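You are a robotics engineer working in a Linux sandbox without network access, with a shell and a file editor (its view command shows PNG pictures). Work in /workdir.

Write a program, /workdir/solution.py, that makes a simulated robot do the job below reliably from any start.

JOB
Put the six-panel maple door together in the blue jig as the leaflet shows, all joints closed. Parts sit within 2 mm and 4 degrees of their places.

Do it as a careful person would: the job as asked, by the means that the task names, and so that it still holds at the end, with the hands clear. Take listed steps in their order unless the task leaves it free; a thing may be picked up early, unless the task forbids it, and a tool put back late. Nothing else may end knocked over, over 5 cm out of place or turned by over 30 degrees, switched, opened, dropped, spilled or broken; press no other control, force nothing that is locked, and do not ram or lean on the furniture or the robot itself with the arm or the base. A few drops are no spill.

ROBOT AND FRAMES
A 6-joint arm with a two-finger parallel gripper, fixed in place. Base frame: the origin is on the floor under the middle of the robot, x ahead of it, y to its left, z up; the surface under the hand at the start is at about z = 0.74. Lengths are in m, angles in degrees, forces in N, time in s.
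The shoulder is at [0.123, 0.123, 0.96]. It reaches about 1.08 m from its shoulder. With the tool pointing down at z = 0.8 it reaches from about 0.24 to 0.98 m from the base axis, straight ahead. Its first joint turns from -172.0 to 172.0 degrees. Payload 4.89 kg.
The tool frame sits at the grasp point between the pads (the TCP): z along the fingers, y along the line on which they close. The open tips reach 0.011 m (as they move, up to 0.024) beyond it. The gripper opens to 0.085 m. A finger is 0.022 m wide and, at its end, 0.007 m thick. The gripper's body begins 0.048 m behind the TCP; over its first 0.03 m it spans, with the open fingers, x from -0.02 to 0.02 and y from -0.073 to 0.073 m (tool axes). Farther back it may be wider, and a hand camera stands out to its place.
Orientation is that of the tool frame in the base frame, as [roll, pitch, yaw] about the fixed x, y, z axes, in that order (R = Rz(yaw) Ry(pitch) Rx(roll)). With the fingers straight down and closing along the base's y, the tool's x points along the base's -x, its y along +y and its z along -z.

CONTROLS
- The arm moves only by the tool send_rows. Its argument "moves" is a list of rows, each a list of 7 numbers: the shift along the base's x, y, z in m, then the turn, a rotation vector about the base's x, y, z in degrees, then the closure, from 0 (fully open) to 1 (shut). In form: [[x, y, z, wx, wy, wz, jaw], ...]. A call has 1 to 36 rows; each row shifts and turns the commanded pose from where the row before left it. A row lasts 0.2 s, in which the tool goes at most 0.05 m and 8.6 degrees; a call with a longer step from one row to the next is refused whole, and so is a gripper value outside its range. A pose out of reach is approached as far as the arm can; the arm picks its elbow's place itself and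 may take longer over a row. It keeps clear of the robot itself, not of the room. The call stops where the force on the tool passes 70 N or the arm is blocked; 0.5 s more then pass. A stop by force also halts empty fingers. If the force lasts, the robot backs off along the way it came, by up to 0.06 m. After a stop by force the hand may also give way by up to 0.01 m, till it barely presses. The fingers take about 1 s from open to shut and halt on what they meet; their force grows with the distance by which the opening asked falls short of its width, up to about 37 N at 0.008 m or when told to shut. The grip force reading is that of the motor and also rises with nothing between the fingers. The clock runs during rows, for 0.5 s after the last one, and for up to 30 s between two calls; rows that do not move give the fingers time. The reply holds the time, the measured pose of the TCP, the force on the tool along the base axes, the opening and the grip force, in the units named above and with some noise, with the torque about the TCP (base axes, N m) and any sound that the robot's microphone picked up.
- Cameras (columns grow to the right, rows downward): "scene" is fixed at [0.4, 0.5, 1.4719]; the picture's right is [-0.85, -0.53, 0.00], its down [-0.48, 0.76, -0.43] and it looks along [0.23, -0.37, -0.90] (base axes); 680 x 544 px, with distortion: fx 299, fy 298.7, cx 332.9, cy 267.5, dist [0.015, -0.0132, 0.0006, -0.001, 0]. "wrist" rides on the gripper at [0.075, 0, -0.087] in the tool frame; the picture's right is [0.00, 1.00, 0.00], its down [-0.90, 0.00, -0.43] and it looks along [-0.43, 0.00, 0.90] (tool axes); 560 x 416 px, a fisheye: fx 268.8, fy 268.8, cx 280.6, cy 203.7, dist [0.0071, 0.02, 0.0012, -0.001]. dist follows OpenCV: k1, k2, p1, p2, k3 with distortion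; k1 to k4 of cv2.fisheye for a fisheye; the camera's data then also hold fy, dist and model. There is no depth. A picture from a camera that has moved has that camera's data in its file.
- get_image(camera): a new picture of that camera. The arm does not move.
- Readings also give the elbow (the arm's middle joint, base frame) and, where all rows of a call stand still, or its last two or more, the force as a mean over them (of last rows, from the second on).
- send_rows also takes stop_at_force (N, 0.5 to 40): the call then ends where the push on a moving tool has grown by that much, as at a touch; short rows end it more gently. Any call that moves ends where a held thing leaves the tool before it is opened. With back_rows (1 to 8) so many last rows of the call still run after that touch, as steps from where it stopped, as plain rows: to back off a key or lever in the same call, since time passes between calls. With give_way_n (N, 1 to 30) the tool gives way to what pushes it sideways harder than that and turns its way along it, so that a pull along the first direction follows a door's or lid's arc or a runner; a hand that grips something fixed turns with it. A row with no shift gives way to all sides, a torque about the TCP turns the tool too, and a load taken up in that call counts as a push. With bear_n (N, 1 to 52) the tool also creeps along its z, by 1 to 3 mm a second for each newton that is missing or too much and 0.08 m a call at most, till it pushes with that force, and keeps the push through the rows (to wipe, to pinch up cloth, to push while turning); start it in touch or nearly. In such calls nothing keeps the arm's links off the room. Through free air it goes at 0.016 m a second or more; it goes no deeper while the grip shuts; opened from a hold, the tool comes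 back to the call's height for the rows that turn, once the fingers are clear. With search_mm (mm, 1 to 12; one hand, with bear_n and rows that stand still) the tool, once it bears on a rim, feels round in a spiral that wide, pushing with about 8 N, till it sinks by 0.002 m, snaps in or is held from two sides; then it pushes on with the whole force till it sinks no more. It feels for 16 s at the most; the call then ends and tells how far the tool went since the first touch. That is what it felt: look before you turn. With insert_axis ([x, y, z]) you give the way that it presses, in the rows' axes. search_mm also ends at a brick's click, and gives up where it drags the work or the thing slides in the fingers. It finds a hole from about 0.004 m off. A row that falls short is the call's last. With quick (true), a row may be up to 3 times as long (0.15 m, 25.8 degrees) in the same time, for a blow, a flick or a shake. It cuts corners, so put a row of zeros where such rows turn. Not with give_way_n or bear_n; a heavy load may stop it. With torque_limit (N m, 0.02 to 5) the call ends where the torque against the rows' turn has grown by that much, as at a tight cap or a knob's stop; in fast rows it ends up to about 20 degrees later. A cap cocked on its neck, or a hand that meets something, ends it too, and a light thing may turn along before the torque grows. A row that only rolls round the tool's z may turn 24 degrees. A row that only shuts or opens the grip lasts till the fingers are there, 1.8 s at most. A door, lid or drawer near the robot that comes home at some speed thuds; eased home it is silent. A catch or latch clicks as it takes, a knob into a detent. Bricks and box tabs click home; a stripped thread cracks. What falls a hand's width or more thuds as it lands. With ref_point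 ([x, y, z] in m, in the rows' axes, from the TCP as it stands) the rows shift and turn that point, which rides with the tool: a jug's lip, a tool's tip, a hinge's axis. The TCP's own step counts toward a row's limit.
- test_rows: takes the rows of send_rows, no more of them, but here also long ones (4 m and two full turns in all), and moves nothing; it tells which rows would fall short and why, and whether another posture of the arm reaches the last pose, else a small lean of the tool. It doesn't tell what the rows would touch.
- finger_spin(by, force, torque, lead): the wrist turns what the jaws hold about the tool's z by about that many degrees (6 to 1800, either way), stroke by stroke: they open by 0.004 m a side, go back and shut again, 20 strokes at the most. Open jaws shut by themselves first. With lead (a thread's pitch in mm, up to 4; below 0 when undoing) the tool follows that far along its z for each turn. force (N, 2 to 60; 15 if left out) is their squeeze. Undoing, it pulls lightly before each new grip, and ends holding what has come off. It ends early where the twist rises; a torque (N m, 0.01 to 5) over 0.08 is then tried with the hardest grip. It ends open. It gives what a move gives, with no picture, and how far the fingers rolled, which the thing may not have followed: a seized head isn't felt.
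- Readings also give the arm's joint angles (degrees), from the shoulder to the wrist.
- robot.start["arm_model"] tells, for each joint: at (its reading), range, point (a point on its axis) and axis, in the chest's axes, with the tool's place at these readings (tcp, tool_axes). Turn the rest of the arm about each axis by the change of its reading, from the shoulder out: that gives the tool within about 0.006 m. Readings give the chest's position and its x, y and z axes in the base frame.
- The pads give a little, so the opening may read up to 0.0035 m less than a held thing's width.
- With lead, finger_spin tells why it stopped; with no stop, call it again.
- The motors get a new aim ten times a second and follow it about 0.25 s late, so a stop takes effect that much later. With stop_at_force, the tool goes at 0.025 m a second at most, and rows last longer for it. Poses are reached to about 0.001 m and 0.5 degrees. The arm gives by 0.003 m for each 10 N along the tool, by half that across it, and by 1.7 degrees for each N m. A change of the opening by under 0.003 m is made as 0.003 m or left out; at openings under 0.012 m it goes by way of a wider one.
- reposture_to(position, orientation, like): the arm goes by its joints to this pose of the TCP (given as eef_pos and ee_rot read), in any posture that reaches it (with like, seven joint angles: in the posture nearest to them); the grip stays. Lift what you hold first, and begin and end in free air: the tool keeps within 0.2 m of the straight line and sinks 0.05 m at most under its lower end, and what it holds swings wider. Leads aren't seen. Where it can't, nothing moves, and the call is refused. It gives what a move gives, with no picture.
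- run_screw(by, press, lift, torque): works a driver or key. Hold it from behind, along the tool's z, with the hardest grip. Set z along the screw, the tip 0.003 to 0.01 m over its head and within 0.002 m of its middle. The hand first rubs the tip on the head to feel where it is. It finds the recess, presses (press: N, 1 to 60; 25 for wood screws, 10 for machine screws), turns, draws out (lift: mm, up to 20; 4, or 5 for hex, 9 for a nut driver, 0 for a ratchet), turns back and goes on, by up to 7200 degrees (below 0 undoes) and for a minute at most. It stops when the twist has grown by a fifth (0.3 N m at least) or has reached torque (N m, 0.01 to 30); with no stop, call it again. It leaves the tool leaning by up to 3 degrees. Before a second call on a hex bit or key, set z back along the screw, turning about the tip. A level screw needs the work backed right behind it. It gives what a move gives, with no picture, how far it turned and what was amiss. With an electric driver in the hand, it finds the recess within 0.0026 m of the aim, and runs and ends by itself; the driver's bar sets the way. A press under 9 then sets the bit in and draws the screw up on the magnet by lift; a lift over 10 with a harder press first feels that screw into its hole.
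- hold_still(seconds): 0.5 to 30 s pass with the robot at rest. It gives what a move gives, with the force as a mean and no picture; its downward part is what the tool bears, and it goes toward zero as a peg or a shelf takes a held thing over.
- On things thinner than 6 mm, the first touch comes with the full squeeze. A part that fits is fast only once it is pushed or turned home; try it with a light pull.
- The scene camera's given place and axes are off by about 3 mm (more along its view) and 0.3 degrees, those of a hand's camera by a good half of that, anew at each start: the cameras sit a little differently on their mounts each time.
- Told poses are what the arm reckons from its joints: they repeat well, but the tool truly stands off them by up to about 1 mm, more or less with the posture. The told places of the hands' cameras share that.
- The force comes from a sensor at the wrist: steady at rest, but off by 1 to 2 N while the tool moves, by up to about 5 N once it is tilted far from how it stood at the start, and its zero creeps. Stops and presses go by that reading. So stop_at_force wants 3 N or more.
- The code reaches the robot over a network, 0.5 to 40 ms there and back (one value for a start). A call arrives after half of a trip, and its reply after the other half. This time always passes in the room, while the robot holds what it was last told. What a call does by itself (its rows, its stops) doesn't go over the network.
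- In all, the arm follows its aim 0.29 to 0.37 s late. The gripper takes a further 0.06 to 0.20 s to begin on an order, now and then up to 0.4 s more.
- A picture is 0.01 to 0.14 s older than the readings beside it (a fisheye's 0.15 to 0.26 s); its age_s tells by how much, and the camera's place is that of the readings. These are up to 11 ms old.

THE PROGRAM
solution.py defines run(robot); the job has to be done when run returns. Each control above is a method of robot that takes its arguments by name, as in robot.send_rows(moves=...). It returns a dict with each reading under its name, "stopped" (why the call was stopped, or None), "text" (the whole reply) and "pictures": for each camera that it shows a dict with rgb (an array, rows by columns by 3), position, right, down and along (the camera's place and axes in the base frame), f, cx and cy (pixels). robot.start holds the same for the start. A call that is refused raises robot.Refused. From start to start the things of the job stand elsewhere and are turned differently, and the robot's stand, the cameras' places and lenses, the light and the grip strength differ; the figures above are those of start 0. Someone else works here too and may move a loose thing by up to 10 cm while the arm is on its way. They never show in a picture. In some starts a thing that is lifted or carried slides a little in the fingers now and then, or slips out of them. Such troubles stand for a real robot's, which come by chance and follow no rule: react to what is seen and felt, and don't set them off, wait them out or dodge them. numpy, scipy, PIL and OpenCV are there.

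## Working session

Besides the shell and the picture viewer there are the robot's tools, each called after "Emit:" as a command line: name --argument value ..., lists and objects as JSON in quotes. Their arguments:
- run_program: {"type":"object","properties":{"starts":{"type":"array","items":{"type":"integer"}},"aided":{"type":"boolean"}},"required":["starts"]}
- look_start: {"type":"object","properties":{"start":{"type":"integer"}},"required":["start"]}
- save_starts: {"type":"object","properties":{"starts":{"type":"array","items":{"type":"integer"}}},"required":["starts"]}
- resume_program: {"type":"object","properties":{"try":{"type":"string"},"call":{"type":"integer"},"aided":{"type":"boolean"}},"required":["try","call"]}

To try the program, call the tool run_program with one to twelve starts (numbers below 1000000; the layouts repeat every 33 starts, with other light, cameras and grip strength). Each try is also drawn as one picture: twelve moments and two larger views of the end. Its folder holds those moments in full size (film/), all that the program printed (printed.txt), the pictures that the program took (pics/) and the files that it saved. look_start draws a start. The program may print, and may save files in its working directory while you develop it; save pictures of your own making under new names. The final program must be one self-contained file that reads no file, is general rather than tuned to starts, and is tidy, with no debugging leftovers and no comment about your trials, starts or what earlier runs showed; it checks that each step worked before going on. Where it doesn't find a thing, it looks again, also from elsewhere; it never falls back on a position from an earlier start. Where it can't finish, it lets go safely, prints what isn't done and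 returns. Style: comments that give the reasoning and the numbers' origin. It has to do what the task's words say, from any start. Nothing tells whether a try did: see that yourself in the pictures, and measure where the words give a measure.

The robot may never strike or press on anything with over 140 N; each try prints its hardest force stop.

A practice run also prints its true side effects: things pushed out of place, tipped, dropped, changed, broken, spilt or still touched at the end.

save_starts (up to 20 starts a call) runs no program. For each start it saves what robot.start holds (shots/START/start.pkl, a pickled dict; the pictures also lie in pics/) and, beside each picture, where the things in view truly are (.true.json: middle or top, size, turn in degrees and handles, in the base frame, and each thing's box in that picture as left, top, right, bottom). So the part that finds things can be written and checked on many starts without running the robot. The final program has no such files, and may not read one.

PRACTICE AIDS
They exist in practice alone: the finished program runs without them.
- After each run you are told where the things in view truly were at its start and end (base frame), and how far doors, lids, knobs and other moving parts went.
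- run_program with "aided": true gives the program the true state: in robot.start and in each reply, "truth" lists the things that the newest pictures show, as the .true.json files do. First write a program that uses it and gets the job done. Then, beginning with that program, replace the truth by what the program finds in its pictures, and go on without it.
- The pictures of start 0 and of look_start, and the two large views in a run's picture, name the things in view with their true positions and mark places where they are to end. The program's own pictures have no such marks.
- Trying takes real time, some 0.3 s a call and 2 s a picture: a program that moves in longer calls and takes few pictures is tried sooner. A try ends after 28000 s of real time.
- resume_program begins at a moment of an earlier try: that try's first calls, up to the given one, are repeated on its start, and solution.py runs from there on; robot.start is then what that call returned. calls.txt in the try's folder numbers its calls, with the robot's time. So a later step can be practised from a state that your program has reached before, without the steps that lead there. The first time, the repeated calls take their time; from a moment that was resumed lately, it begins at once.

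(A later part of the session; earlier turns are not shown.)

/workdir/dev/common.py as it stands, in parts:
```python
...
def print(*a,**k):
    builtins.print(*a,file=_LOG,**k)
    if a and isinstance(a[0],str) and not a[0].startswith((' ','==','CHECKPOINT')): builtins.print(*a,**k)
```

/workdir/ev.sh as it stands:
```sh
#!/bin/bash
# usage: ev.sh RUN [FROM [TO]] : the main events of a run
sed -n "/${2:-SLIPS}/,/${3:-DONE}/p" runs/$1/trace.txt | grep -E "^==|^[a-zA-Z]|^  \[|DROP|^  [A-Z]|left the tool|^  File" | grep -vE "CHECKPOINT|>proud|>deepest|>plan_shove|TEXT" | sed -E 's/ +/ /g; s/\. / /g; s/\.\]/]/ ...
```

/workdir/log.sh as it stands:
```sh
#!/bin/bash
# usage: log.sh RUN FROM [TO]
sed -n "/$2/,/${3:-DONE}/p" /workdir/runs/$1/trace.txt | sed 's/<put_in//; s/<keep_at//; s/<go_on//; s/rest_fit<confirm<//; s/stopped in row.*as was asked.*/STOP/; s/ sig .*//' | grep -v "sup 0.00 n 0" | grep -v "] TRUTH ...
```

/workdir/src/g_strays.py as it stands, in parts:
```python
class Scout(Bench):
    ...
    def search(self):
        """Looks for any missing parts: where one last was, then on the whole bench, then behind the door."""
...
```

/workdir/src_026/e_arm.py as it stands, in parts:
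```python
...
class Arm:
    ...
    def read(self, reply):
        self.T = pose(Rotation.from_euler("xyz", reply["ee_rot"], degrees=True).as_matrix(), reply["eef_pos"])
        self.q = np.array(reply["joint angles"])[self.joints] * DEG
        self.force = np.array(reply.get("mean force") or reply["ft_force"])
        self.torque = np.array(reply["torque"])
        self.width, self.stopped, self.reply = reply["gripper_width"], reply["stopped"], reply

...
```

```bash
cd /workdir && cat > ev2.sh <<'EOF'
#!/bin/bash
./ev.sh "$@" | grep -vE "<proud \[ ?-?[01]\.?[0-9]? +-?[01]\.?[0-9]? ?\]|<deepest|cost [0-3]\.. open (37|63|2.|1.) |has slipped" | sed -E 's/^== ([0-9]+).*/=\1/' | tr '\n' '@' | sed -E 's/@=/ =/g' | tr '@' '\n'
EOF
chmod +x ev2.sh; for s in 72 73 76; do echo "#### $s"; ./ev2.sh 025_start$s | cut -c1-170 | head -48; done
```

```text
#### 72
 SLIPS {4: 1.5131806936042904, 13: 5.013307744441815, 8: 5.5769471751374375} =1 =2
 [87] >pick middle rail [407 50 9] up [0 1 0] cost 0.5 open 59 tool z [0.71 0.02 -0.71] y [0.03 -1 -0 ] =3 =4
 [157] DROP end rail at [0.474, 0.5323, 0.8255]
 [158] >forget end rail [412 216 70] up [0 -1 0]
 [170] LOCATE ['rail'] 5 views at [418 211 -0] -> rail [413 215 9] up [0 -1 0] level err [-0.2 0.1 0.9] tilt 90 32s
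 [181] >forget end rail [412 216 70] up [-0 -1 -0]
 [194] LOCATE ['rail'] 5 views at [416 202 -0] -> rail [413 208 9] up [-0 1 0] level err [0.5 -0.1 0.9] tilt 90 21s =5 =6 =7 =8
 [339] DROP muntin at [0.6582, -0.044, 1.135]
 [340] >forget muntin [-144 32 381] up [-0 0.01 1 ]
 [353] LOCATE ['muntin'] 5 views at [-161 163 0] -> muntin [-165 164 10] up [0 1 0] level 17s
 [353] >pick muntin [-165 164 10] up [0 1 0] cost 9.7 open 48 tool z [-0.3 0.17 -0.94] y [-0.49 -0.87 -0 ]
 [362] >forget muntin [-166 165 69] up [0 1 -0]
 [375] LOCATE ['muntin'] 5 views at [-171 160 0] -> muntin [-174 166 10] up [0 1 -0] level 17s
 [375] >pick muntin [-174 166 10] up [0 1 -0] cost 9.7 open 48 tool z [-0.3 0.17 -0.94] y [-0.49 -0.87 -0 ] =9
 [425] >forget muntin [-0 32 281] up [0 -0 1]
 [437] LOCATE ['muntin'] 5 views at [6 22 11] -> muntin [1 27 26] up [0 -0.01 1 ] 18s
 [437] >move_over muntin [1 27 26] up [0 -0.01 1 ]
 [437] >pick muntin [1 27 26] up [0 -0.01 1 ] cost 13.5 open 36 tool z [-0.35 -0.51 -0.78] y [-0.12 0.85 -0.51]
 [446] >set_down [50 100 15] up [0 0 1]
 [453] <move_over True 6s =10 =11 =12 =13
 [625] >forget panel [-311 174 50] up [0 0 1]
a panel is not where it was
 [638] LOCATE ['panel'] 5 views at [-307 155 0] -> panel [-310 174 49] up [0 -0.01 1 ] 20s
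 [649] >forget panel [142 26 357] up [0 0.01 1 ]
 [661] LOCATE ['panel'] 5 views at [137 65 3] -> panel [135 67 11] up [-0.04 -0.99 -0.15] 19s
 [661] >move_over panel [135 67 11] up [-0.04 -0.99 -0.15]
 [661] <move_over False 0s
 [661] >shove panel [135 67 11] up [-0.04 -0.99 -0.15]
 [661] <plan_shove ('[133 66 40] up [-0.34 0 -0.94]', array([19., 78., 0]), True) 0s
 [667] >forget panel [135 67 11] up [-0.04 -0.99 -0.15]
 [679] LOCATE ['panel'] 5 views at [144 97 -0] -> panel [141 101 3] up [-0 1 0] level 21s
 [679] >pick panel [141 101 3] up [-0 1 0] cost 8.4 open 85 tool z [-0 0 -1] y [0.2 -0.98 -0 ] =14
 [721] >forget stile [19 245 23] up [0 0 -1]
a stile is not where it was
 [733] LOCATE ['stile'] 5 views at [-25 340 0] -> None 24s
 [745] LOCATE ['stile'] 5 views at [-337 299 0] -> None 34s
 [761] LOCATE ['stile'] 5 views at [-84 308 0] -> None 24s
 [773] LOCATE ['stile'] 5 views at [200 309 0] -> None 41s
 [790] LOCATE ['stile'] 5 views at [61 311 0] -> None 46s
 [805] LOCATE ['stile'] 5 views at [-221 339 0] -> None 23s
 [820] LOCATE ['stile'] 5 views at [126 305 0] -> None 49s
no stile is to be seen
 [839] LOCATE ['stile'] 5 views at [-25 340 0] -> None 27s
 [856] LOCATE ['stile'] 5 views at [-119 288 0] -> None 36s
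 [868] LOCATE ['stile'] 5 views at [221 291 0] -> None 32s
 [884] LOCATE ['stile'] 5 views at [56 310 0] -> None 27s
 [899] LOCATE ['stile'] 5 views at [-220 338 0] -> None 34s
 [913] LOCATE ['stile'] 5 views at [131 306 0] -> None 47s
#### 73
 SLIPS {4: 2.1711572503837266, 12: 3.531185321279685, 9: 1.240055128872122} =1 =2 =3 =4
 [158] DROP end rail at [0.5201, 0.658, 0.8253]
 [159] >forget end rail [439 221 69] up [0.01 -1 -0 ]
 [172] LOCATE ['rail'] 5 views at [437 213 0] -> rail [441 216 10] up [0 1 0] level err [-0.3 -0.9 0 ] tilt 90 33s =5 =6 =7 =8 =9
 [353] DROP muntin at [0.9365, -0.0992, 0.8288]
 [354] >forget muntin [-299 -198 76] up [0 0 1]
 [368] LOCATE ['muntin'] 5 views at [-292 -205 -0] -> muntin [-293 -196 15] up [0 0 -1] level err [-0.8 -0.6 -0.5] tilt 0 17s =10 =11 =12
 [525] DROP panel at [0.6553, -0.0887, 0.9658]
 [526] >forget panel [-288 84 185] up [-0.01 -0 1 ]
 [539] LOCATE ['panel'] 5 views at [-118 65 3] -> panel [-124 68 10] up [0.03 0.99 0.16] err [-0.3 -0.6 -1.2] tilt 99 18s
 [539] >move_over panel [-124 68 10] up [0.03 0.99 0.16]
 [539] <move_over False 0s
 [539] >shove panel [-124 68 10] up [0.03 0.99 0.16]
 [539] <plan_shove ('[-125 66 39] up [-0.34 0 -0.94]', array([-45., 66., -0]), True) 0s
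 [545] >forget panel [-124 68 10] up [0.03 0.99 0.16]
 [558] LOCATE ['panel'] 5 views at [-154 103 -0] -> panel [-157 106 3] up [-0 1 0] level err [-0.7 0.1 -0.6] tilt 90 17s
 [558] >pick panel [-157 106 3] up [-0 1 0] cost 7.8 open 85 tool z [0 -0 -1] y [0.16 0.99 -0 ]
the upper panel doesn't go in
 [740] >set_down [-156 106 3] up [-0 1 0]
 [747] >pick panel [-156 106 3] up [-0 1 0] cost 7.8 open 85 tool z [0 -0 -1] y [0.16 0.99 -0 ]
the upper panel doesn't go in
 [886] >set_down [-157 106 3] up [-0 1 0]
 [892] >pick panel [-157 106 3] up [-0 1 0] cost 7.8 open 85 tool z [0 -0 -1] y [-0.16 -0.99 0 ] =13 =14
 [970] >forget stile [-1 216 22] up [0 0 -1]
a stile is not where it was
 [983] LOCATE ['stile'] 5 views at [0 234 -0] -> stile [-1 239 9] up [-0 1 0] level err [-0.9 -0.5 0 ] tilt 90 37s
 [985] >pick stile [-2 239 9] up [-0 1 0] cost 5.6 open 63 tool z [0 -0 -1] y [0.07 1 -0 ]
DONE
#### 76
 SLIPS {4: 5.054527098027395, 12: 0.6076762433246237, 14: 5.330232278261022} =1 =2 =3 =4
 [165] DROP end rail at [0.6677, 0.5162, 0.9536]
 [166] >forget end rail [262 62 190] up [0.32 -0.39 0.86]
 [180] LOCATE ['rail'] 5 views at [323 2 0] -> rail [321 1 10] up [-0 1 -0] level err [-0.8 -0.5 0.1] tilt 90 31s
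 [182] >move_over end rail [321 2 10] up [0 -1 -0]
 [182] >pick end rail [321 2 10] up [0 -1 -0] cost 1.8 open 55 tool z [0 -0 -1] y [0.92 0.39 -0 ]
 [190] >set_down [250 225 9] up [0 -1 -0]
 [197] <move_over True 3s
 [197] >pick end rail [250 225 9] up [0 -1 -0] cost 1.7 open 59 tool z [0.5 -0.06 -0.87] y [-0.13 -0.99 0 ] =5 =6 =7 =8 =9 =10 =11 =12
 [489] DROP panel at [0.583, -0.1519, 0.8695]
 [490] >forget panel [-401 156 89] up [-0 0 1]
 [502] LOCATE ['panel'] 5 views at [-401 136 -0] -> panel [-401 156 49] up [-0 -0.01 1 ] err [-0.3 0.2 -1.2] tilt 0 17s =13 =14
 [588] DROP stile at [0.7386, 0.2497, 1.1349]
 [589] >forget stile [-0 1 374] up [-0 0 -1]
 [604] LOCATE ['stile'] 5 views at [-684 35 -0] -> None 38s
 [615] LOCATE ['stile'] 5 views at [-685 158 -0] -> None 42s
 [624] LOCATE ['stile'] 1 views at [3721 -3314 -4517] -> None 6s
 [624] LOCATE ['stile'] 1 views at [3624 -3616 -4356] -> None 6s
 [624] LOCATE ['stile'] 1 views at [3574 -3744 -4286] -> None 7s
 [624] LOCATE ['stile'] 1 views at [3525 -3870 -4212] -> None 6s
 [624] LOCATE ['stile'] 1 views at [3475 -3994 -4135] -> stile [636 -28 99] up [0.32 -0.78 -0.54] err [28.1 635.6 64 ] tilt 0 6s
 [624] >move_over stile [636 -28 99] up [0.32 -0.78 -0.54]
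 [624] <move_over False 0s
 [624] >shove stile [636 -28 99] up [0.32 -0.78 -0.54]
 [624] <plan_shove None 6s
 [624] >forget stile [636 -28 99] up [0.32 -0.78 -0.54]
the hand can't get at a stile
 [626] LOCATE ['stile'] 1 views at [4164 -3327 -3893] -> None 9s
 [626] LOCATE ['stile'] 1 views at [4691 -2348 -4518] -> None 9s
 [626] LOCATE ['stile'] 1 views at [4532 -2931 -4322] -> None 10s
 [640] LOCATE ['stile'] 5 views at [-684 65 -0] -> None 47s
 [651] LOCATE ['stile'] 5 views at [-683 2 -0] -> None 51s
 [657] LOCATE ['stile'] 1 views at [2959 -4362 -4063] -> None 7s
 [657] LOCATE ['stile'] 1 views at [2860 -4593 -3872] -> None 7s
 [659] LOCATE ['stile'] 1 views at [4459 -3121 -4167] -> stile [676 -23 23] up [-0 0.33 -0.94] err [22.6 675.9 -11.6] tilt 0 9s
 [659] >move_over stile [676 -23 23] up [-0 0.33 -0.94]
 [659] <move_over False 1s
 [659] >shove stile [676 -23 23] up [-0 0.33 -0.94]
 [659] <plan_shove None 58s
 [659] >forget stile [676 -23 23] up [-0 0.33 -0.94]
the hand can't get at a stile
 [662] LOCATE ['stile'] 1 views at [4578 -3353 -3956] -> None 9s
 [675] LOCATE ['stile'] 5 views at [-684 39 -0] -> None 42s
 [684] LOCATE ['stile'] 5 views at [-686 157 -0] -> None 47s
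 [697] LOCATE ['stile'] 5 views at [-683 -18 -0] -> None 51s
 [707] LOCATE ['stile'] 5 views at [-684 96 -0] -> None 41s
 [713] LOCATE ['stile'] 1 views at [3681 -3807 -4190] -> stile [634 62 98] up [-0.04 0.97 -0.23] err [-62.1 633.6 63.4] tilt 0 7s
 [716] >forget stile [634 62 98] up [-0.04 0.97 -0.23]
```

```bash
cd /workdir && for s in 77 78 80; do echo "#### $s"; ./ev2.sh 025_start$s | cut -c1-170 | head -22; done; for s in 72 73; do grep -E "OFF maple stile" runs/025_start$s/trace.txt | head -3; done
```

```text
#### 77
 SLIPS {2: 6.787458707802096, 13: 6.850310445115205, 9: 5.010393837600351} =1 =2
 [91] >pick middle rail [399 45 9] up [0 1 0] cost 0.7 open 59 tool z [0.71 0.02 -0.71] y [0.02 -1 0 ]
 [101] DROP middle rail at [0.7726, 0.1361, 0.9928]
 [102] >forget middle rail [-64 2 233] up [-0.04 0.01 -1 ]
 [115] LOCATE ['rail'] 5 views at [-19 -92 2] -> None 27s
 [126] LOCATE ['rail'] 5 views at [-699 35 -20] -> None 36s
 [135] LOCATE ['rail'] 4 views at [-736 -42 -86] -> None 22s
 [145] LOCATE ['rail'] 4 views at [10 -143 0] -> rail [22 -172 11] up [0.04 1 0.01] err [0.4 0.1 -0.8] tilt 89 21s
 [145] >pick middle rail [22 -172 11] up [0.04 1 0.01] cost 3.6 open 52 tool z [0.3 -0.53 -0.79] y [-0.89 -0.45 -0.04] =3 =4 =5 =6 =7 =8 =9
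 [393] DROP muntin at [0.7724, 0.1707, 1.112]
 [394] >forget muntin [-29 18 360] up [-0 -0.01 1 ]
the arm was stopped: stopped in row 15: the force on the tool passed its limit at 70 N (the readings are from after the stop); the commanded pose is now the measured one
 [407] LOCATE ['muntin'] 5 views at [-74 81 0] -> muntin [-75 83 10] up [0 1 -0] level err [-0.3 0.3 0.2] tilt 90 18s
 [407] >pick muntin [-75 83 10] up [0 1 -0] cost 9.2 open 44 tool z [-0 -0 -1] y [0.4 -0.92 0 ]
the muntin doesn't go in
 [590] >set_down [-75 83 10] up [0 1 -0]
 [596] >pick muntin [-75 83 10] up [0 1 -0] cost 9.2 open 44 tool z [-0 -0 -1] y [0.4 -0.92 0 ]
the muntin doesn't go in
 [801] >set_down [-74 83 10] up [0 1 -0]
 [807] >pick muntin [-74 83 10] up [0 1 -0] cost 9.2 open 44 tool z [-0 -0 -1] y [0.4 -0.92 0 ]
the muntin doesn't go in
 [978] >set_down [-74 83 10] up [0 1 -0]
#### 78
 SLIPS {1: 1.1491415895536798, 5: 6.951261802264609, 9: 1.0213024375237} =1
 [50] >move_over muntin [-467 85 15] up [0 0 1]
 [50] >pick muntin [-467 85 15] up [0 0 1] cost 3.7 open 33 tool z [0.06 -0.76 -0.64] y [1 0.08 0 ]
 [60] DROP muntin at [0.5955, -0.2704, 0.8281]
 [61] >forget muntin [-466 84 75] up [0 -0 1]
 [73] LOCATE ['muntin'] 5 views at [-466 90 0] -> muntin [-468 97 15] up [0 0 1] level err [0.4 0.2 -0.1] tilt 0 22s
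 [73] >move_over muntin [-468 97 15] up [0 0 1]
 [73] >pick muntin [-468 97 15] up [0 0 1] cost 4.0 open 37 tool z [0.06 0.76 -0.64] y [1 -0.07 -0 ]
 [81] >set_down [-175 100 15] up [0 0 1]
 [88] <move_over True 4s =2 =3 =4
 [191] >forget end rail [401 204 10] up [0 -1 0]
a rail is not where it was
 [203] LOCATE ['rail'] 5 views at [332 191 0] -> rail [330 197 10] up [-0 -1 0] level err [0.5 0.5 0.4] tilt 90 25s
 [215] >forget end rail [255 66 180] up [0.38 -0.43 0.82]
 [227] LOCATE ['rail'] 5 views at [290 63 0] -> rail [288 65 15] up [-0.28 -0.96 -0 ] err [0.5 0.9 -0.3] tilt 90 23s
 [227] >move_over end rail [288 65 15] up [0.28 0.96 -0 ]
 [235] >set_down [100 125 10] up [-0 1 0]
 [241] <move_over True 2s =5
 [283] DROP panel at [0.7148, 0.0561, 1.08]
 [284] >forget panel [-144 25 300] up [-0 0 1]
 [297] LOCATE ['panel'] 5 views at [-80 14 11] -> panel [-81 21 71] up [1 -0 0] err [0 0.2 -0.6] tilt 90 18s
 [297] >move_over panel [-81 21 71] up [1 -0 0]
#### 80
 SLIPS {3: 3.7399146996284056, 13: 6.852278702817744, 10: 3.285174185312648} =1
 [55] >move_over muntin [-347 -179 15] up [0 0 1]
 [55] >pick muntin [-347 -179 15] up [0 0 1] cost 2.7 open 42 tool z [-0.04 -0.17 -0.98] y [0.24 0.95 -0.17]
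 [63] >set_down [-250 125 15] up [0 0 1]
 [70] <move_over True 4s =2 =3
 [146] DROP middle rail at [0.6918, 0.4299, 0.9005]
 [147] >forget middle rail [298 95 142] up [-0.34 0.92 -0.19]
 [160] LOCATE ['rail'] 5 views at [323 77 -0] -> rail [319 83 9] up [-0 1 -0] level err [0 -1 -0.2] tilt 90 31s =4 =5 =6 =7 =8 =9 =10
 [417] DROP muntin at [0.72, -0.3795, 0.8951]
 [418] >forget muntin [-530 69 142] up [-0 -0.01 1 ]
 [430] LOCATE ['muntin'] 5 views at [-561 59 0] -> muntin [-562 66 15] up [-0 -0 -1] level err [-0.2 0.2 -0.7] tilt 0 17s =11 =12 =13
 [555] DROP panel at [0.7641, 0.2945, 1.1368]
 [556] >forget panel [145 26 357] up [-0 0 1]
 [567] LOCATE ['panel'] 5 views at [-30 17 11] -> panel [-28 21 54] up [0 -0.17 0.99] err [-0 -0.5 -1 ] tilt 171 16s
 [567] >move_over panel [-28 21 54] up [0 -0.17 0.99]
 [567] <move_over False 4s
 [567] >shove panel [-28 21 54] up [0 -0.17 0.99]
 [567] <plan_shove None 3s
 [567] >forget panel [-28 21 54] up [0 -0.17 0.99]
the hand can't get at a panel
 [577] LOCATE ['panel'] 5 views at [-22 16 11] -> panel [-28 21 53] up [-0 0.17 0.99] err [-0 -0.2 -1.5] tilt 171 19s
 [577] >move_over panel [-28 21 53] up [-0 0.17 0.99]
   [719] OFF maple stile [0.28, -0.053, 0.009] -117.0 90 [-165. -173. -754.]
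   [721] OFF maple stile [0.28, -0.053, 0.009] -117.0 90 [-165. -173. -754.]
   [930] OFF maple stile [0.501, 0.199, 0.749] -94.0 90 [-22.  -0. -13.]
   [933] OFF maple stile [0.501, 0.199, 0.749] -94.0 90 [-22.  -0. -13.]
   [935] OFF maple stile [0.501, 0.199, 0.749] -94.0 90 [-22.  -0. -13.]
```

```bash
cd /workdir && ./log.sh 025_start73 "\[558\] >pick" "\[640\]" | grep -v " fit " | cut -c1-150 | head -70
```

```text
  [558] >pick panel [-157.  106.    3.] up [-0.  1.  0.] cost 7.8 open 85 tool z [ 0. -0. -1.] y [ 0.16  0.99 -0.  ]
   [559] pick<pick8 err [ 0.5 -0.1 -0.5] F [-0.3  0.2 -1.2] Tq [-0.06  0.    0.01] w 85.1  
   [562] pick<pick8 err [ 0.6  0.9 -0.3] F [-0.5 -0.3 -0.3] Tq [-0.03 -0.01 -0.  ] w 85.1  
   [564] straddle<pick<pick8 err [0.1 0.6 0.2] F [-0.5 -0.2 -0.2] Tq [-0.   -0.09  0.  ] w 85.1  
   [565] straddle<pick<pick8 err [0.1 0.4 1.6] F [-0.6 -0.2  0.1] Tq [ 0.01 -0.08  0.  ] w 85.1 STOP
   [566] straddle<pick err [-0.4 -0.3  0.1] F [-0.7 -0.1 -0.3] Tq [ 0.01 -0.09 -0.01] w 85.1  
   [567] straddle<pick err [-0.2  0.1 -0. ] F [-0.4  0.5 -0.3] Tq [-0.07 -0.05 -0.  ] w 85.1  
   [568] straddle<pick err [ 0.  -0.   0.3] F [-0.2  0.1 -0.3] Tq [-0.03 -0.03 -0.01] w 85.1  
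   [569] pick<pick8 err [0.1 0.1 0.6] F [-0.3  0.2 -0.1] Tq [-0.02 -0.05  0.  ] w 83.5  
   [570] carry<carry<pick<pick8 err [ 0.1 -0.4  0.6] part [-156.8  103.4   62.7] F [-0.5  0.2 -0.9] Tq [-0.01 -0.08 -0.03] w 83.5  
   [572] carry<carry<insert<keep err [-0.1  0.1  0.2] part [  0.2  25.4 301.1] F [-0.1  0.7 -2.6] Tq [-0.14  0.05 -0.04] w 83.5  
   [573] held truth-mine (door) [-0.7 -0.6  0.6] 90.0 180
   [573] HOLD panel change [ 0.05 -1.02 -0.12][ 0.24 -0.1   0.05] after [-0.8  0.4  0.7]
  [573] >deepest 
  [573] <deepest 26.0 0s
   [574] carry<carry<insert<keep err [-0.1  0.1  0.7] part [  0.1   1.4 297.6] F [-0.   0.8 -2.8] Tq [-0.13  0.06 -0.04] w 83.5  
   [575] aim_with<insert err [0.  0.1 1. ] part [  0.2   1.4 291.4] F [-0.1  0.6 -2.8] Tq [-0.15  0.05 -0.01] w 83.5  
   [576] go<lower<lower8<insert err [0.1 0.  0.4] part [  0.3   1.3 288.3] F [-0.3  0.6 -2.8] Tq [-0.16  0.05 -0.  ] w 83.5  
   [577] go<lower<lower8<insert err [0.  0.1 0.3] part [  0.2   1.4 286.2] F [-0.2  0.7 -2.7] Tq [-0.17  0.05 -0.02] w 83.5  
   [578] go<lower<lower8<insert err [0.  0.3 0.6] part [  0.2   1.6 284.5] F [-0.1  0.6 -2.6] Tq [-0.15  0.05 -0.  ] w 83.5  
   [579] go<lower<lower8<insert err [-0.1  0.1  0.5] part [  0.1   1.4 282.4] F [-0.4  0.7 -2.6] Tq [-0.15  0.04 -0.  ] w 83.5  
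   [580] go<lower<lower8<insert err [-0.2  0.3  0.2] part [  0.    1.6 280.1] F [-0.3  0.7 -2.7] Tq [-0.17  0.05  0.01] w 83.5  
   [581] go<lower<lower8<insert err [-0.3  0.3  0.4] part [ -0.1   1.6 278.3] F [-0.3  0.5 -2.6] Tq [-0.14  0.05 -0.01] w 83.5  
   [582] go<lower<lower8<insert err [0.  0.1 0.3] part [  0.2   1.4 276.2] F [-0.1  0.3 -2.6] Tq [-0.17  0.04 -0.01] w 83.5  
   [583] go<lower<lower8<insert err [0.1 0.6 0.5] part [  0.3   1.9 264.4] F [-0.1  0.3 -2.5] Tq [-0.11  0.04 -0.03] w 83.5  
   [584] go<lower<lower8<insert err [-0.3 -0.3  0.9] part [ -0.1   1.  262.8] F [ 0.2  0.5 -2.6] Tq [-0.14  0.05 -0.06] w 83.5  
   [585] go<lower<lower8<insert err [-0.4 -0.1  0.6] part [ -0.2   1.2 260.5] F [ 0.1  0.5 -2.6] Tq [-0.12  0.05 -0.03] w 83.5  
   [586] go<lower<lower8<insert err [-0.3 -0.5  0.5] part [ -0.1   0.8 258.4] F [ 0.   0.4 -2.7] Tq [-0.17  0.05 -0.08] w 83.5  
   [587] go<lower<lower8<insert err [-0.5 -0.4  2. ] part [ -0.3   0.9 258. ] F [-0.4  0.5  0.8] Tq [-0.21 -0.07 -0.02] w 83.5  
   [588] lower<lower8<insert<kee err [ 0.1 -0.2  0.3] part [ -0.2   1.1 260.3] F [-0.2  0.9 -3.1] Tq [-0.22  0.05 -0.01] w 83.5  
   [589] go<lower<lower8<insert err [ 0.1 -0.4  0.4] part [ -0.2   0.9 258.4] F [ 0.1  0.6 -2.9] Tq [-0.14  0.04 -0.04] w 83.5  
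   [590] go<lower<lower8<insert err [-0.1 -0.3  1.9] part [ -0.4   1.  258. ] F [-0.4  0.7  0.6] Tq [-0.23 -0.08 -0.03] w 83.5  
   [591] lower<lower8<insert<kee err [ 0.7 -0.1  0.5] part [ -0.3   1.2 260.5] F [ 0.   0.5 -3.2] Tq [-0.24  0.04 -0.05] w 83.5  
   [592] go<lower<lower8<insert err [0.  0.4 0.8] part [ -1.    1.7 258.8] F [ 0.7  0.5 -1.6] Tq [-0.16  0.1  -0.  ] w 83.5  
   [593] go<lower<lower8<insert err [0.1 0.  2.5] part [ -0.9   1.3 258.6] F [1.  0.9 2.1] Tq [-0.22  0.09 -0.02] w 83.5  
   [594] lower<lower8<insert<kee err [-0.6  0.1  0.8] part [ -1.1   1.4 261.5] F [ 0.   0.4 -3. ] Tq [-0.19  0.05 -0.04] w 83.5  
   [595] go<lower<lower8<insert err [-0.4 -0.1  0.7] part [ -0.9   1.2 259.4] F [-0.2  0.5 -2.9] Tq [-0.18  0.05  0.03] w 83.5  
   [596] go<lower<lower8<insert err [-0.6  0.2  1.7] part [ -1.1   1.5 258.4] F [-0.1  0.4 -0.3] Tq [-0.21 -0.06 -0.04] w 83.5  
   [597] lower<lower8<insert<kee err [0.1 0.  0.9] part [ -0.9   1.3 261.4] F [ 0.2  0.5 -3.1] Tq [-0.2   0.05 -0.06] w 83.5  
   [598] go<lower<lower8<insert err [ 0.2 -0.1  0.7] part [ -0.8   1.2 259.2] F [ 0.4  0.4 -2.9] Tq [-0.21  0.05 -0.07] w 83.5  
   [599] go<lower<lower8<insert err [-0.2  0.3  1.6] part [ -1.2   1.6 258.1] F [-0.1  0.8  0.1] Tq [-0.21 -0.08 -0.05] w 83.5  
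   [600] lower<lower8<insert<kee err [0.7 0.  0.2] part [ -1.    1.3 260.4] F [-0.2  1.1 -3. ] Tq [-0.18  0.04 -0.  ] w 83.5  
   [601] go<lower<lower8<insert err [-0.4 -0.3  0.4] part [ -2.1   1.  258.5] F [ 0.6  1.  -2.5] Tq [-0.18  0.04 -0.11] w 83.5  
   [602] go<lower<lower8<insert err [-0.5 -0.2  2. ] part [ -2.2   1.1 258.2] F [-0.   0.7  0.5] Tq [-0.23 -0.09 -0.05] w 83.5  
   [603] lower<lower8<insert<kee err [-0.3  0.4  0.4] part [ -2.9   1.7 260.7] F [ 0.6  0.5 -3.7] Tq [-0.26  0.   -0.04] w 83.5  
   [604] go<lower<lower8<insert err [0.1 0.4 0.3] part [ -2.5   1.7 258.6] F [ 0.4  0.7 -2.6] Tq [-0.21  0.06 -0.03] w 83.5  
   [605] go<lower<lower8<insert err [-0.1  0.5  1.8] part [ -2.7   1.8 258.1] F [-0.2  0.4  0.5] Tq [-0.21 -0.08  0.01] w 83.5  
   [606] lower<lower8<insert<kee err [-0.1  0.   0.4] part [ -3.8   1.3 260.6] F [ 1.3  0.9 -2.7] Tq [-0.21  0.02 -0.06] w 83.5  
   [607] go<lower<lower8<insert err [-0.1 -0.2  0.6] part [ -3.8   1.1 258.8] F [ 0.9  0.8 -2.1] Tq [-0.18  0.07 -0.02] w 83.5  
   [608] go<lower<lower8<insert err [-0.2 -0.1  2.1] part [ -3.9   1.2 258.3] F [0.3 0.8 0.9] Tq [-0.23 -0.05 -0.02] w 83.5  
   [609] lower<lower8<insert<kee err [ 0.1 -0.2  0.5] part [ -4.8   1.1 260.9] F [ 1.3  0.9 -2.7] Tq [-0.25  0.02  0.02] w 83.5  
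   [610] go<lower<lower8<insert err [ 0.4 -0.4  0.4] part [ -4.5   0.9 258.8] F [ 0.7  0.5 -2.4] Tq [-0.18  0.05 -0.  ] w 83.5  
   [611] go<lower<lower8<insert err [ 0.4 -0.2  1.9] part [ -4.5   1.1 258.3] F [0.3 0.5 0.6] Tq [-0.17 -0.03 -0.04] w 83.5  
   [612] carry<carry<insert<keep err [ 0.1 -0.2  0. ] part [ -4.8   1.1 301. ] F [ 0.   0.4 -3.4] Tq [-0.2   0.06 -0.06] w 83.5  
   [613] carry<carry<insert<keep err [-0.5 -0.3  0.1] part [ -0.4  25.8 301.1] F [-0.4  0.4 -3.1] Tq [-0.2   0.04  0.01] w 83.5  
   [614] held truth-mine (door) [-0.8  0.7  0.6] 90.0 180
   [614] HOLD panel change [ 0.01 -0.05  0.  ][ 0.03 -0.01  0.03] after [-0.8  0.7  0.6]
  [614] >deepest 
  [614] <deepest 26.0 0s
   [615] carry<carry<insert<keep err [-0.4 -0.1  0.5] part [ -0.6   1.2 297.5] F [ 0.3  0.6 -3. ] Tq [-0.23  0.06 -0.11] w 83.5  
   [616] aim_with<insert err [-0.1 -0.1  0.1] part [ -0.3   1.2 290.5] F [ 0.1  0.7 -2.7] Tq [-0.18  0.05 -0.08] w 83.5  
   [617] go<lower<lower8<insert err [-0.3  0.   0.8] part [ -0.5   1.3 288.8] F [-0.   0.6 -2.3] Tq [-0.12  0.05 -0.04] w 83.5  
   [618] go<lower<lower8<insert err [-0.2 -0.1  0.5] part [ -0.4   1.2 286.5] F [-0.2  0.7 -2.5] Tq [-0.15  0.04  0.01] w 83.5  
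   [619] go<lower<lower8<insert err [-0.3 -0.1  0.4] part [ -0.5   1.2 284.4] F [-0.   0.6 -2.6] Tq [-0.13  0.04 -0.03] w 83.5  
   [620] go<lower<lower8<insert err [-0.3 -0.1  0.3] part [ -0.5   1.2 282.3] F [-0.1  0.3 -2.5] Tq [-0.1   0.06 -0.07] w 83.5  
   [621] go<lower<lower8<insert err [-0.3 -0.1  0.5] part [ -0.5   1.2 280.5] F [ 0.   0.5 -2.4] Tq [-0.14  0.07 -0.04] w 83.5  
   [622] go<lower<lower8<insert err [-0.3 -0.1  0.2] part [ -0.5   1.2 278.2] F [ 0.1  0.5 -2.5] Tq [-0.12  0.06 -0.1 ] w 83.5  
   [623] go<lower<lower8<insert err [-0.3  0.  -0. ] part [ -0.5   1.3 276. ] F [-0.   0.5 -2.7] Tq [-0.12  0.04 -0.05] w 83.5  
   [624] go<lower<lower8<insert err [-0.4  0.2  0.6] part [ -0.6   1.5 264.6] F [ 0.2  0.4 -2.9] Tq [-0.24  0.04 -0.07] w 83.5  
   [625] go<lower<lower8<insert err [-0.3  0.3  0.5] part [ -0.5   1.6 262.5] F [ 0.2  0.6 -2.7] Tq [-0.14  0.03 -0.08] w 83.5  
```

```bash
cd /workdir && cat > t_nudge.py <<'EOF'
import glob,re,sys
import numpy as np
for f in sorted(glob.glob(f'runs/{sys.argv[1]}/trace.txt')):
    out=[]; cur=None
    for l in open(f):
        if l.startswith('== '): step=l.split()[1]
        if '>pick' in l: front=abs(float(re.search(r'open (\d+)',l)[1]))
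        if 'HOLD' in l: after=re.findall(r'-?\d+\.\d*',l.split('after')[1])
        if '] aim_with' in l:
            p=[float(x) for x in re.findall(r'-?\d+\.\d*',l.split('part')[1])[:3]]
            if cur is None or cur['go']: cur=dict(step=step,n=0,go=0,z=[],after=after); out.append(cur)
            cur['y']=p[1]
        if cur and '] go<lower' in l: cur['go']+=1; z=float(re.findall(r'-?\d+\.\d*',l.split('part')[1])[2])
        if cur and '] lower<' in l: cur['n']+=1; cur['z'].append(z)
    print(f.split('/')[1],' '.join(f"{c['step']}:y{c['y']:.1f}"+(f"{float(c['after'][1]):+.1f}" if c['after'] else '')+(f"(n{c['n']}@{c['z'][0]:.0f})" if c['n'] else '') for c in out if int(c['step'])>4))
EOF
python3 t_nudge.py '025_*'
```

```text
025_start66 5:y1.0-0.2 5:y0.7-0.4(n4@278) 6:y1.2-0.1(n1@118) 7:y0.9-0.6(n4@278) 8:y0.8-0.3 9:y1.1-0.8(n2@230) 10:y0.7-0.4(n1@231) 11:y0.0-0.8 12:y1.3-0.1 13:y0.8-0.7
025_start67 5:y-0.2+0.1 6:y0.2+0.2 7:y0.6+0.1 8:y0.3+0.2(n2@231) 9:y1.3+0.1 10:y0.4-0.4(n5@233) 11:y0.9+0.5 12:y0.7+0.3 13:y-0.1-0.3 14:y0.2+0.4
025_start68 5:y0.5+0.5 6:y0.9+0.4 7:y1.1+0.3 8:y-0.1-0.1(n1@231) 9:y0.3+0.1(n12@231) 10:y0.3+0.7 11:y0.4+0.2 12:y0.5+0.5 13:y0.6-0.3 14:y0.4+0.1
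025_start69 
025_start70 5:y0.4+0.6 6:y0.9+0.0 7:y0.3+0.1 8:y0.3+0.6(n1@232) 9:y0.3+0.2(n1@231) 10:y0.2+0.1(n9@231) 11:y0.4+0.0 12:y-0.4-0.1 13:y0.1+0.4 14:y0.3+0.1
025_start71 5:y0.3+0.6 6:y-0.6-0.2 7:y0.1+0.2 8:y0.2-0.0 9:y-0.2+0.6(n2@231) 10:y0.3+0.4(n1@232) 11:y1.0+0.2 12:y0.4+0.4 13:y0.7+0.6 14:y-0.1+0.9
025_start72 5:y0.3-0.1 6:y1.2+0.3 7:y0.3+0.5 8:y1.0 9:y0.6(n1@231) 10:y0.2(n2@231) 11:y0.3 12:y-0.3 13:y0.8
025_start73 5:y0.6-0.9 6:y0.6-0.0 7:y0.2-0.4 8:y0.6-0.7 9:y0.5-0.2(n4@231) 10:y0.1-0.3(n5@231) 11:y0.5-0.3 12:y1.4+0.4(n8@258) 12:y1.2+0.7(n4@258) 12:y2.5+0.4 12:y-1.1+0.9 12:y1.2+0.8(n1@258) 12:y0.6(n4@282) 12:y1.0+0.8 12:y0.7 12:y2.7+1.0 12:y-0.8+0.5 12:y0.4+1.2 12:y0.9+1.1(n2@282) 12:y0.1+0.9 13:y0.7-0.3 14:y0.5+0.3
025_start76 5:y1.1-0.5 6:y1.0-0.3 7:y1.5-0.7 8:y0.8-1.2 9:y0.9+0.2 10:y0.6+0.1(n2@232) 11:y0.6-0.1 12:y0.8-0.7 13:y0.9-0.6
025_start77 5:y-0.2+0.8 6:y-0.3+0.8 7:y0.5+1.2 8:y-0.3+0.1(n1@231) 9:y0.3+1.6(n2@231) 9:y0.5+1.0(n2@231) 9:y2.1+1.1(n2@232) 9:y-1.3(n2@231) 9:y-0.0+1.1 9:y-0.3+0.6(n2@230) 9:y0.1(n3@231) 9:y0.2+0.7(n2@232) 9:y1.9(n2@231) 9:y-1.6(n3@231) 9:y0.1+0.6(n5@246) 9:y0.3(n2@232) 9:y0.3+0.9(n2@231) 9:y0.2+0.4 9:y1.3+1.0(n2@232) 9:y-1.8(n2@231) 9:y-0.3+1.2 9:y-0.4+0.9(n4@231) 9:y-0.2(n2@231) 9:y0.1(n2@231) 9:y1.9+0.8(n2@231) 9:y-1.7(n2@232) 9:y-0.1 9:y0.1(n2@231) 9:y-0.1+1.0(n2@231) 9:y-0.2+1.1(n2@231) 9:y1.8+0.5(n2@232) 9:y-1.0+1.4(n2@232) 9:y-0.1+1.2 9:y0.3+0.4(n4@231) 9:y0.0+0.2(n2@231) 9:y0.8+0.4(n2@232) 9:y2.2+1.1(n6@231) 9:y-1.0(n2@232) 9:y0.6+0.8 9:y1.0+1.1(n4@231)
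025_start78 
025_start80 5:y0.4+0.4 6:y1.0+0.1 7:y0.8+0.5 8:y0.8-0.2(n1@231) 9:y0.6-0.4(n2@232) 10:y1.1+0.2 11:y0.8+0.2 12:y0.3+0.6
```

```bash
cd /workdir && cat > low.sh <<'EOF'
#!/bin/bash
# contact rows of the lowering in a call range
awk -v a=$2 -v b=$3 'match($0,/\[[0-9]+\]/){n=substr($0,RSTART+1,RLENGTH-2)+0} n>=a&&n<=b' runs/$1/trace.txt | grep -E "go<lower|lower<|HOLD|aim_with" | python3 -c "
import sys,re
L=sys.stdin.read().splitlines(); base=None
for i,l in enumerate(L):
    if 'HOLD' in l: print(l.strip()); continue
    v=[float(x) for x in re.findall(r'-?\d+\.\d*',l.split(' err ')[1])]; F=v[6:9]; T=v[9:12]
    if 'aim_with' in l: base=F+T; print(l.split()[0],'aim',v[3:6]); continue
    if base is None: continue
    d=[round(a-b,2) for a,b in zip(F+T,base)]
    if d[2]>1.5 or i+1==len(L) or 'go<' not in L[i+1] and 'go<' in l: print(l.split()[0],v[3:6],'F',d[:3],'T',d[3:])
"
EOF
chmod +x low.sh; ./low.sh 025_start68 379 445; echo; ./low.sh 025_start77 415 500
```

```text
[379] HOLD muntin change [-0.12  0.03 -0.77][ 0.02  0.03 -0.01] after [0.2 0.1 0.5]
[381] aim [0.5, 0.3, 264.0]
[392] [0.4, 0.2, 231.0] F [-0.5, 0.4, 3.5] T [0.03, -0.18, 0.01]
[395] [0.4, 0.0, 231.1] F [-0.3, 0.1, 2.6] T [0.04, -0.13, -0.02]
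[398] [-0.7, 0.4, 230.9] F [1.1, -0.3, 2.7] T [0.1, 0.12, -0.03]
[401] [-0.3, 0.3, 231.0] F [0.6, 0.0, 2.6] T [0.06, 0.16, -0.01]
[404] [0.6, 0.0, 231.1] F [-1.1, 0.3, 3.3] T [0.08, -0.18, 0.01]
[407] [0.8, 0.1, 230.9] F [-0.5, 0.4, 3.4] T [0.05, -0.18, 0.03]
[410] [-0.6, 0.1, 230.9] F [0.7, -0.3, 3.5] T [0.14, 0.1, -0.03]
[413] [-0.6, 0.1, 231.0] F [0.1, -0.1, 3.0] T [0.09, 0.13, -0.02]
[416] [0.6, 0.1, 231.0] F [-0.9, -0.1, 3.4] T [0.08, -0.14, -0.01]
[419] [0.7, 0.4, 231.1] F [-0.6, -0.1, 2.8] T [0.11, -0.23, 0.02]
[422] [-0.7, 0.4, 231.2] F [0.5, -0.2, 3.1] T [0.1, 0.17, -0.01]
[425] [-0.6, 0.7, 230.9] F [0.2, -0.2, 2.1] T [0.04, 0.12, -0.02]
[426] [-0.6, 0.8, 230.7] F [0.7, -0.1, 6.1] T [0.09, 0.29, -0.04]
[441] [0.7, 0.1, 142.9] F [-0.6, -0.3, 0.1] T [0.08, -0.04, -0.01]

[419] HOLD muntin change [-1.11 -1.92  0.11][-0.05 -0.01 -0.35] after [0.8 1.6 0.5]
[421] aim [0.8, 1.2, 264.2]
[422] aim [0.8, 1.2, 264.2]
[423] aim [0.1, 0.3, 263.9]
[435] [0.3, -0.0, 231.0] F [-1.0, 0.0, 3.2] T [0.0, -0.1, -0.02]
[438] [0.1, 0.3, 231.0] F [-0.4, 0.3, 4.8] T [0.06, -0.15, 0.03]
[448] [-0.4, 1.5, 226.3] F [0.4, 0.2, 0.0] T [0.04, -0.01, -0.08]
[451] HOLD muntin change [ 0.09 -0.01 -0.01][-0.03  0.01 -0.01] after [0.8 1.  0.8]
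[453] aim [0.7, 0.5, 265.1]
[465] [0.3, 0.8, 231.5] F [-0.6, -0.3, 2.3] T [-0.08, -0.09, -0.13]
[466] [0.2, 0.6, 231.0] F [-1.0, 0.0, 6.9] T [-0.05, -0.24, -0.16]
[469] [0.1, 0.9, 231.2] F [-0.3, 0.0, 4.3] T [-0.13, -0.16, -0.09]
[480] [0.4, 2.5, 224.9] F [0.1, -0.5, -0.3] T [-0.05, 0.0, -0.07]
[483] HOLD muntin change [ 0.02 -0.01  0.01][-0.02 -0.   -0.  ] after [0.5 1.1 0.5]
[485] aim [0.2, 2.1, 264.2]
[497] [0.1, 2.1, 231.6] F [-0.8, 0.4, 5.0] T [-0.05, -0.16, -0.03]
[500] [-0.2, 2.3, 231.7] F [-0.2, 0.1, 4.2] T [-0.08, -0.13, -0.01]
```

```bash
cd /workdir && ./log.sh 025_start77 "\[394\] >forget" "\[452\]" | grep -v " fit " | sed -E 's/ +/ /g' | cut -c1-330 | grep -vE "\[42[4-9]\]|\[43[0-3]\]"; sed -n '/^39[4-9] /p' runs/025_start77/calls.txt | cut -c1-200
```

```text
 [394] >forget muntin [-29. 18. 360.] up [-0. -0.01 1. ]
 [395] withdraw<put_back<go_o err [ 0.3 0.1 -0.8] F [-0.1 0.2 -0.3] Tq [-0.06 0.01 -0.05] w 0.0 
 [396] TEXT clock: 870.1 | eef_pos: [0.7844, 0.1722, 1.0108] | ee_rot: [179.9, 2.0, 167.6] | ft_force: [0.0, 0.5, -0.6] | torque: [-0.09, -0.05, -0.02] | gripper_width: 0.0 | finger_force:
 [396] travel<overlook<search<prepare err [ 1.2 -4.6 22.9] F [ 0.5 -0. -0.6] Tq [-0.05 0.09 -0.02] w 0.0 stopped in row 15: the force on the tool passed its limit at 70 N (the readings a
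the arm was stopped: stopped in row 15: the force on the tool passed its limit at 70 N (the readings are from after the stop); the commanded pose is now the measured one; trying again
CHECKPOINT l407 call 407 clock 894.1
 [407] LOCATE ['muntin'] 5 views at [-74. 81. 0.] -> muntin [-75. 83. 10.] up [ 0. 1. -0.] level err [-0.3 0.3 0.2] tilt 90 18s
 [407] >pick muntin [-75. 83. 10.] up [ 0. 1. -0.] cost 9.2 open 44 tool z [-0. -0. -1.] y [ 0.4 -0.92 0. ]
 [408] pick<pick8 err [0.7 0.2 0.2] F [ 0.1 -0.1 -1. ] Tq [-0.07 0.01 -0.04] w 44.0 
 [412] pick<pick8 err [-0.1 0.6 -0.1] F [ 0.4 -0.2 -0.4] Tq [ 0. 0.05 -0.02] w 44.0 
 [414] pick<pick8 err [ 0. 0.7 -0.3] F [ 0.5 0.5 -0.4] Tq [-0.1 0.09 0. ] w 44.0 
 [415] pick<pick8 err [ 0. 0.7 -0.3] F [ 0.6 0.5 -0.2] Tq [-0.14 0.11 -0.01] w 30.0 
 [416] carry<carry<pick<pick8 err [ 0.4 0.6 -0.1] part [-74.7 83.7 69.7] F [ 0.6 0.4 -0.8] Tq [-0.1 0.06 -0.05] w 29.5 
 [418] carry<carry<insert<keep err [ 0.1 0.4 -0.4] part [ 0.8 32. 273.7] F [ 3. -3. -2.5] Tq [-0.43 -0.04 -0.59] w 29.5 
 [419] held truth-mine (door) [-0.3 -0.3 0.6] 90.0 1
 [419] HOLD muntin change [-1.11 -1.92 0.11][-0.05 -0.01 -0.35] after [0.8 1.6 0.5]
 [419] >deepest 
 [419] <deepest 66.0 0s
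 [420] carry<carry<insert<keep err [ 0.2 0.5 -0.2] part [ 0.8 1. 269.9] F [ 3.2 -2.8 -2.5] Tq [-0.37 -0.03 -0.66] w 29.5 
 [421] aim_with<insert err [0.2 0.7 0. ] part [ 0.8 1.2 264.2] F [ 3.1 -2.8 -2.6] Tq [-0.41 -0.05 -0.59] w 29.5 
 [422] aim_with<insert err [0.4 1.2 0. ] part [ 0.8 1.2 264.2] F [ 3.2 -2.9 -2.5] Tq [-0.41 -0.06 -0.57] w 29.5 
 [423] aim_with<insert err [-0.1 0.8 -0.3] part [ 0.1 0.3 263.9] F [ 3.1 -3. -2.7] Tq [-0.49 -0.05 -0.59] w 29.5 
 [434] go<lower<lower8<insert err [0.4 0.3 0.4] part [ 0.6 -0.2 232.1] F [ 2.9 -2.9 -2.6] Tq [-0.48 -0.04 -0.51] w 29.5 
 [435] go<lower<lower8<insert err [0.1 0.5 1.3] part [ 0.3 -0. 231. ] F [ 2.1 -3. 0.5] Tq [-0.49 -0.15 -0.61] w 29.5 
 [436] lower<lower8<insert<kee err [0.4 0.9 0.2] part [ 0.1 0.4 233.2] F [ 3.1 -3.1 -2.6] Tq [-0.44 -0.03 -0.59] w 29.5 
 [437] go<lower<lower8<insert err [0.5 0.6 0.3] part [ 0.2 0.1 231.3] F [ 2.9 -2.8 -1.6] Tq [-0.44 -0.08 -0.55] w 29.5 
 [438] go<lower<lower8<insert err [0.4 0.8 2. ] part [ 0.1 0.3 231. ] F [ 2.7 -2.7 2.1] Tq [-0.43 -0.2 -0.56] w 29.5 
 [439] lower<lower8<insert<kee err [ 0.2 0.3 -0.3] part [ -0.8 -0.2 232.7] F [ 2.9 -2.5 -2.1] Tq [-0.37 -0.05 -0.55] w 29.5 
 [440] go<lower<lower8<insert err [ 0.3 0.1 -0.4] part [ -0.7 -0.4 230.6] F [ 3. -2.7 -2.5] Tq [-0.47 -0.04 -0.53] w 29.5 
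 [441] go<lower<lower8<insert err [ 0.1 0.3 -0.4] part [ -0.9 -0.2 228.6] F [ 2.7 -3. -2.6] Tq [-0.43 -0.05 -0.49] w 29.5 
 [442] go<lower<lower8<insert err [0.3 0.4 0.5] part [ -0.7 -0.1 227.5] F [ 3. -2.9 -2.7] Tq [-0.41 -0.04 -0.61] w 29.5 
 [443] go<lower<lower8<insert err [0.3 0.3 0.1] part [ -0.7 -0.2 225.1] F [ 3.1 -2.7 -2.7] Tq [-0.46 -0.04 -0.58] w 29.5 
 [444] go<lower<lower8<insert err [0.5 0.4 0.1] part [ -0.5 -0.1 223.1] F [ 2.9 -2.7 -2.5] Tq [-0.46 -0.05 -0.57] w 29.5 
 [445] go<lower<lower8<insert err [0.3 0.3 0. ] part [ -0.7 -0.2 221. ] F [ 3. -2.5 -2.5] Tq [-0.44 -0.05 -0.58] w 29.5 
 [446] go<lower<lower8<insert err [0.2 0.4 0.1] part [ -0.8 -0.1 219.1] F [ 3. -2.7 -2.4] Tq [-0.42 -0.05 -0.56] w 29.5 
 [447] go<lower<lower8<insert err [ 0.3 0.2 -0.2] part [ -0.7 -0.3 216.8] F [ 2.8 -2.9 -2.2] Tq [-0.38 -0.03 -0.49] w 29.5 
 [448] TEXT clock: 975.4 | eef_pos: [0.7699, 0.2162, 0.9657] | ee_rot: [89.1, -0.4, 90.4] | ft_force: [2.8, 3.5, -2.7] | torque: [0.06, -0.45, -0.67] | gripper_width: 0.0295 | finger_force
 [448] go<lower<lower8<insert err [ 0.6 2. 23.8] part [ -0.4 1.5 226.3] F [ 3.5 -2.8 -2.7] Tq [-0.45 -0.06 -0.67] w 29.5 stopped in row 4: the arm was blocked (forearm on something out
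 [449] carry<carry<insert<keep err [0. 0. 0.3] part [ -0.4 1.5 274.5] F [ 3. -3. -2.6] Tq [-0.46 -0.04 -0.62] w 29.5 
 [450] carry<carry<insert<keep err [-0. -0. 0.7] part [ 0.5 32. 274.8] F [ 3. -2.9 -2.5] Tq [-0.41 -0.06 -0.6 ] w 29.5 
 [451] held truth-mine (door) [0.9 1. 0.7] 90.0 0
 [451] HOLD muntin change [ 0.09 -0.01 -0.01][-0.03 0.01 -0.01] after [0.8 1. 0.8]
 [451] >deepest 
 [451] <deepest 66.0 0s
 [452] carry<carry<insert<keep err [0.2 0.1 0.2] part [ 0.7 0.5 270.3] F [ 3.1 -2.8 -2.5] Tq [-0.4 -0.03 -0.58] w 29.5 
394 864.7 s send_rows
395 866.6 s send_rows
396 870.1 s send_rows
397 871.8 s send_rows
398 871.9 s get_image
399 875.5 s send_rows
```

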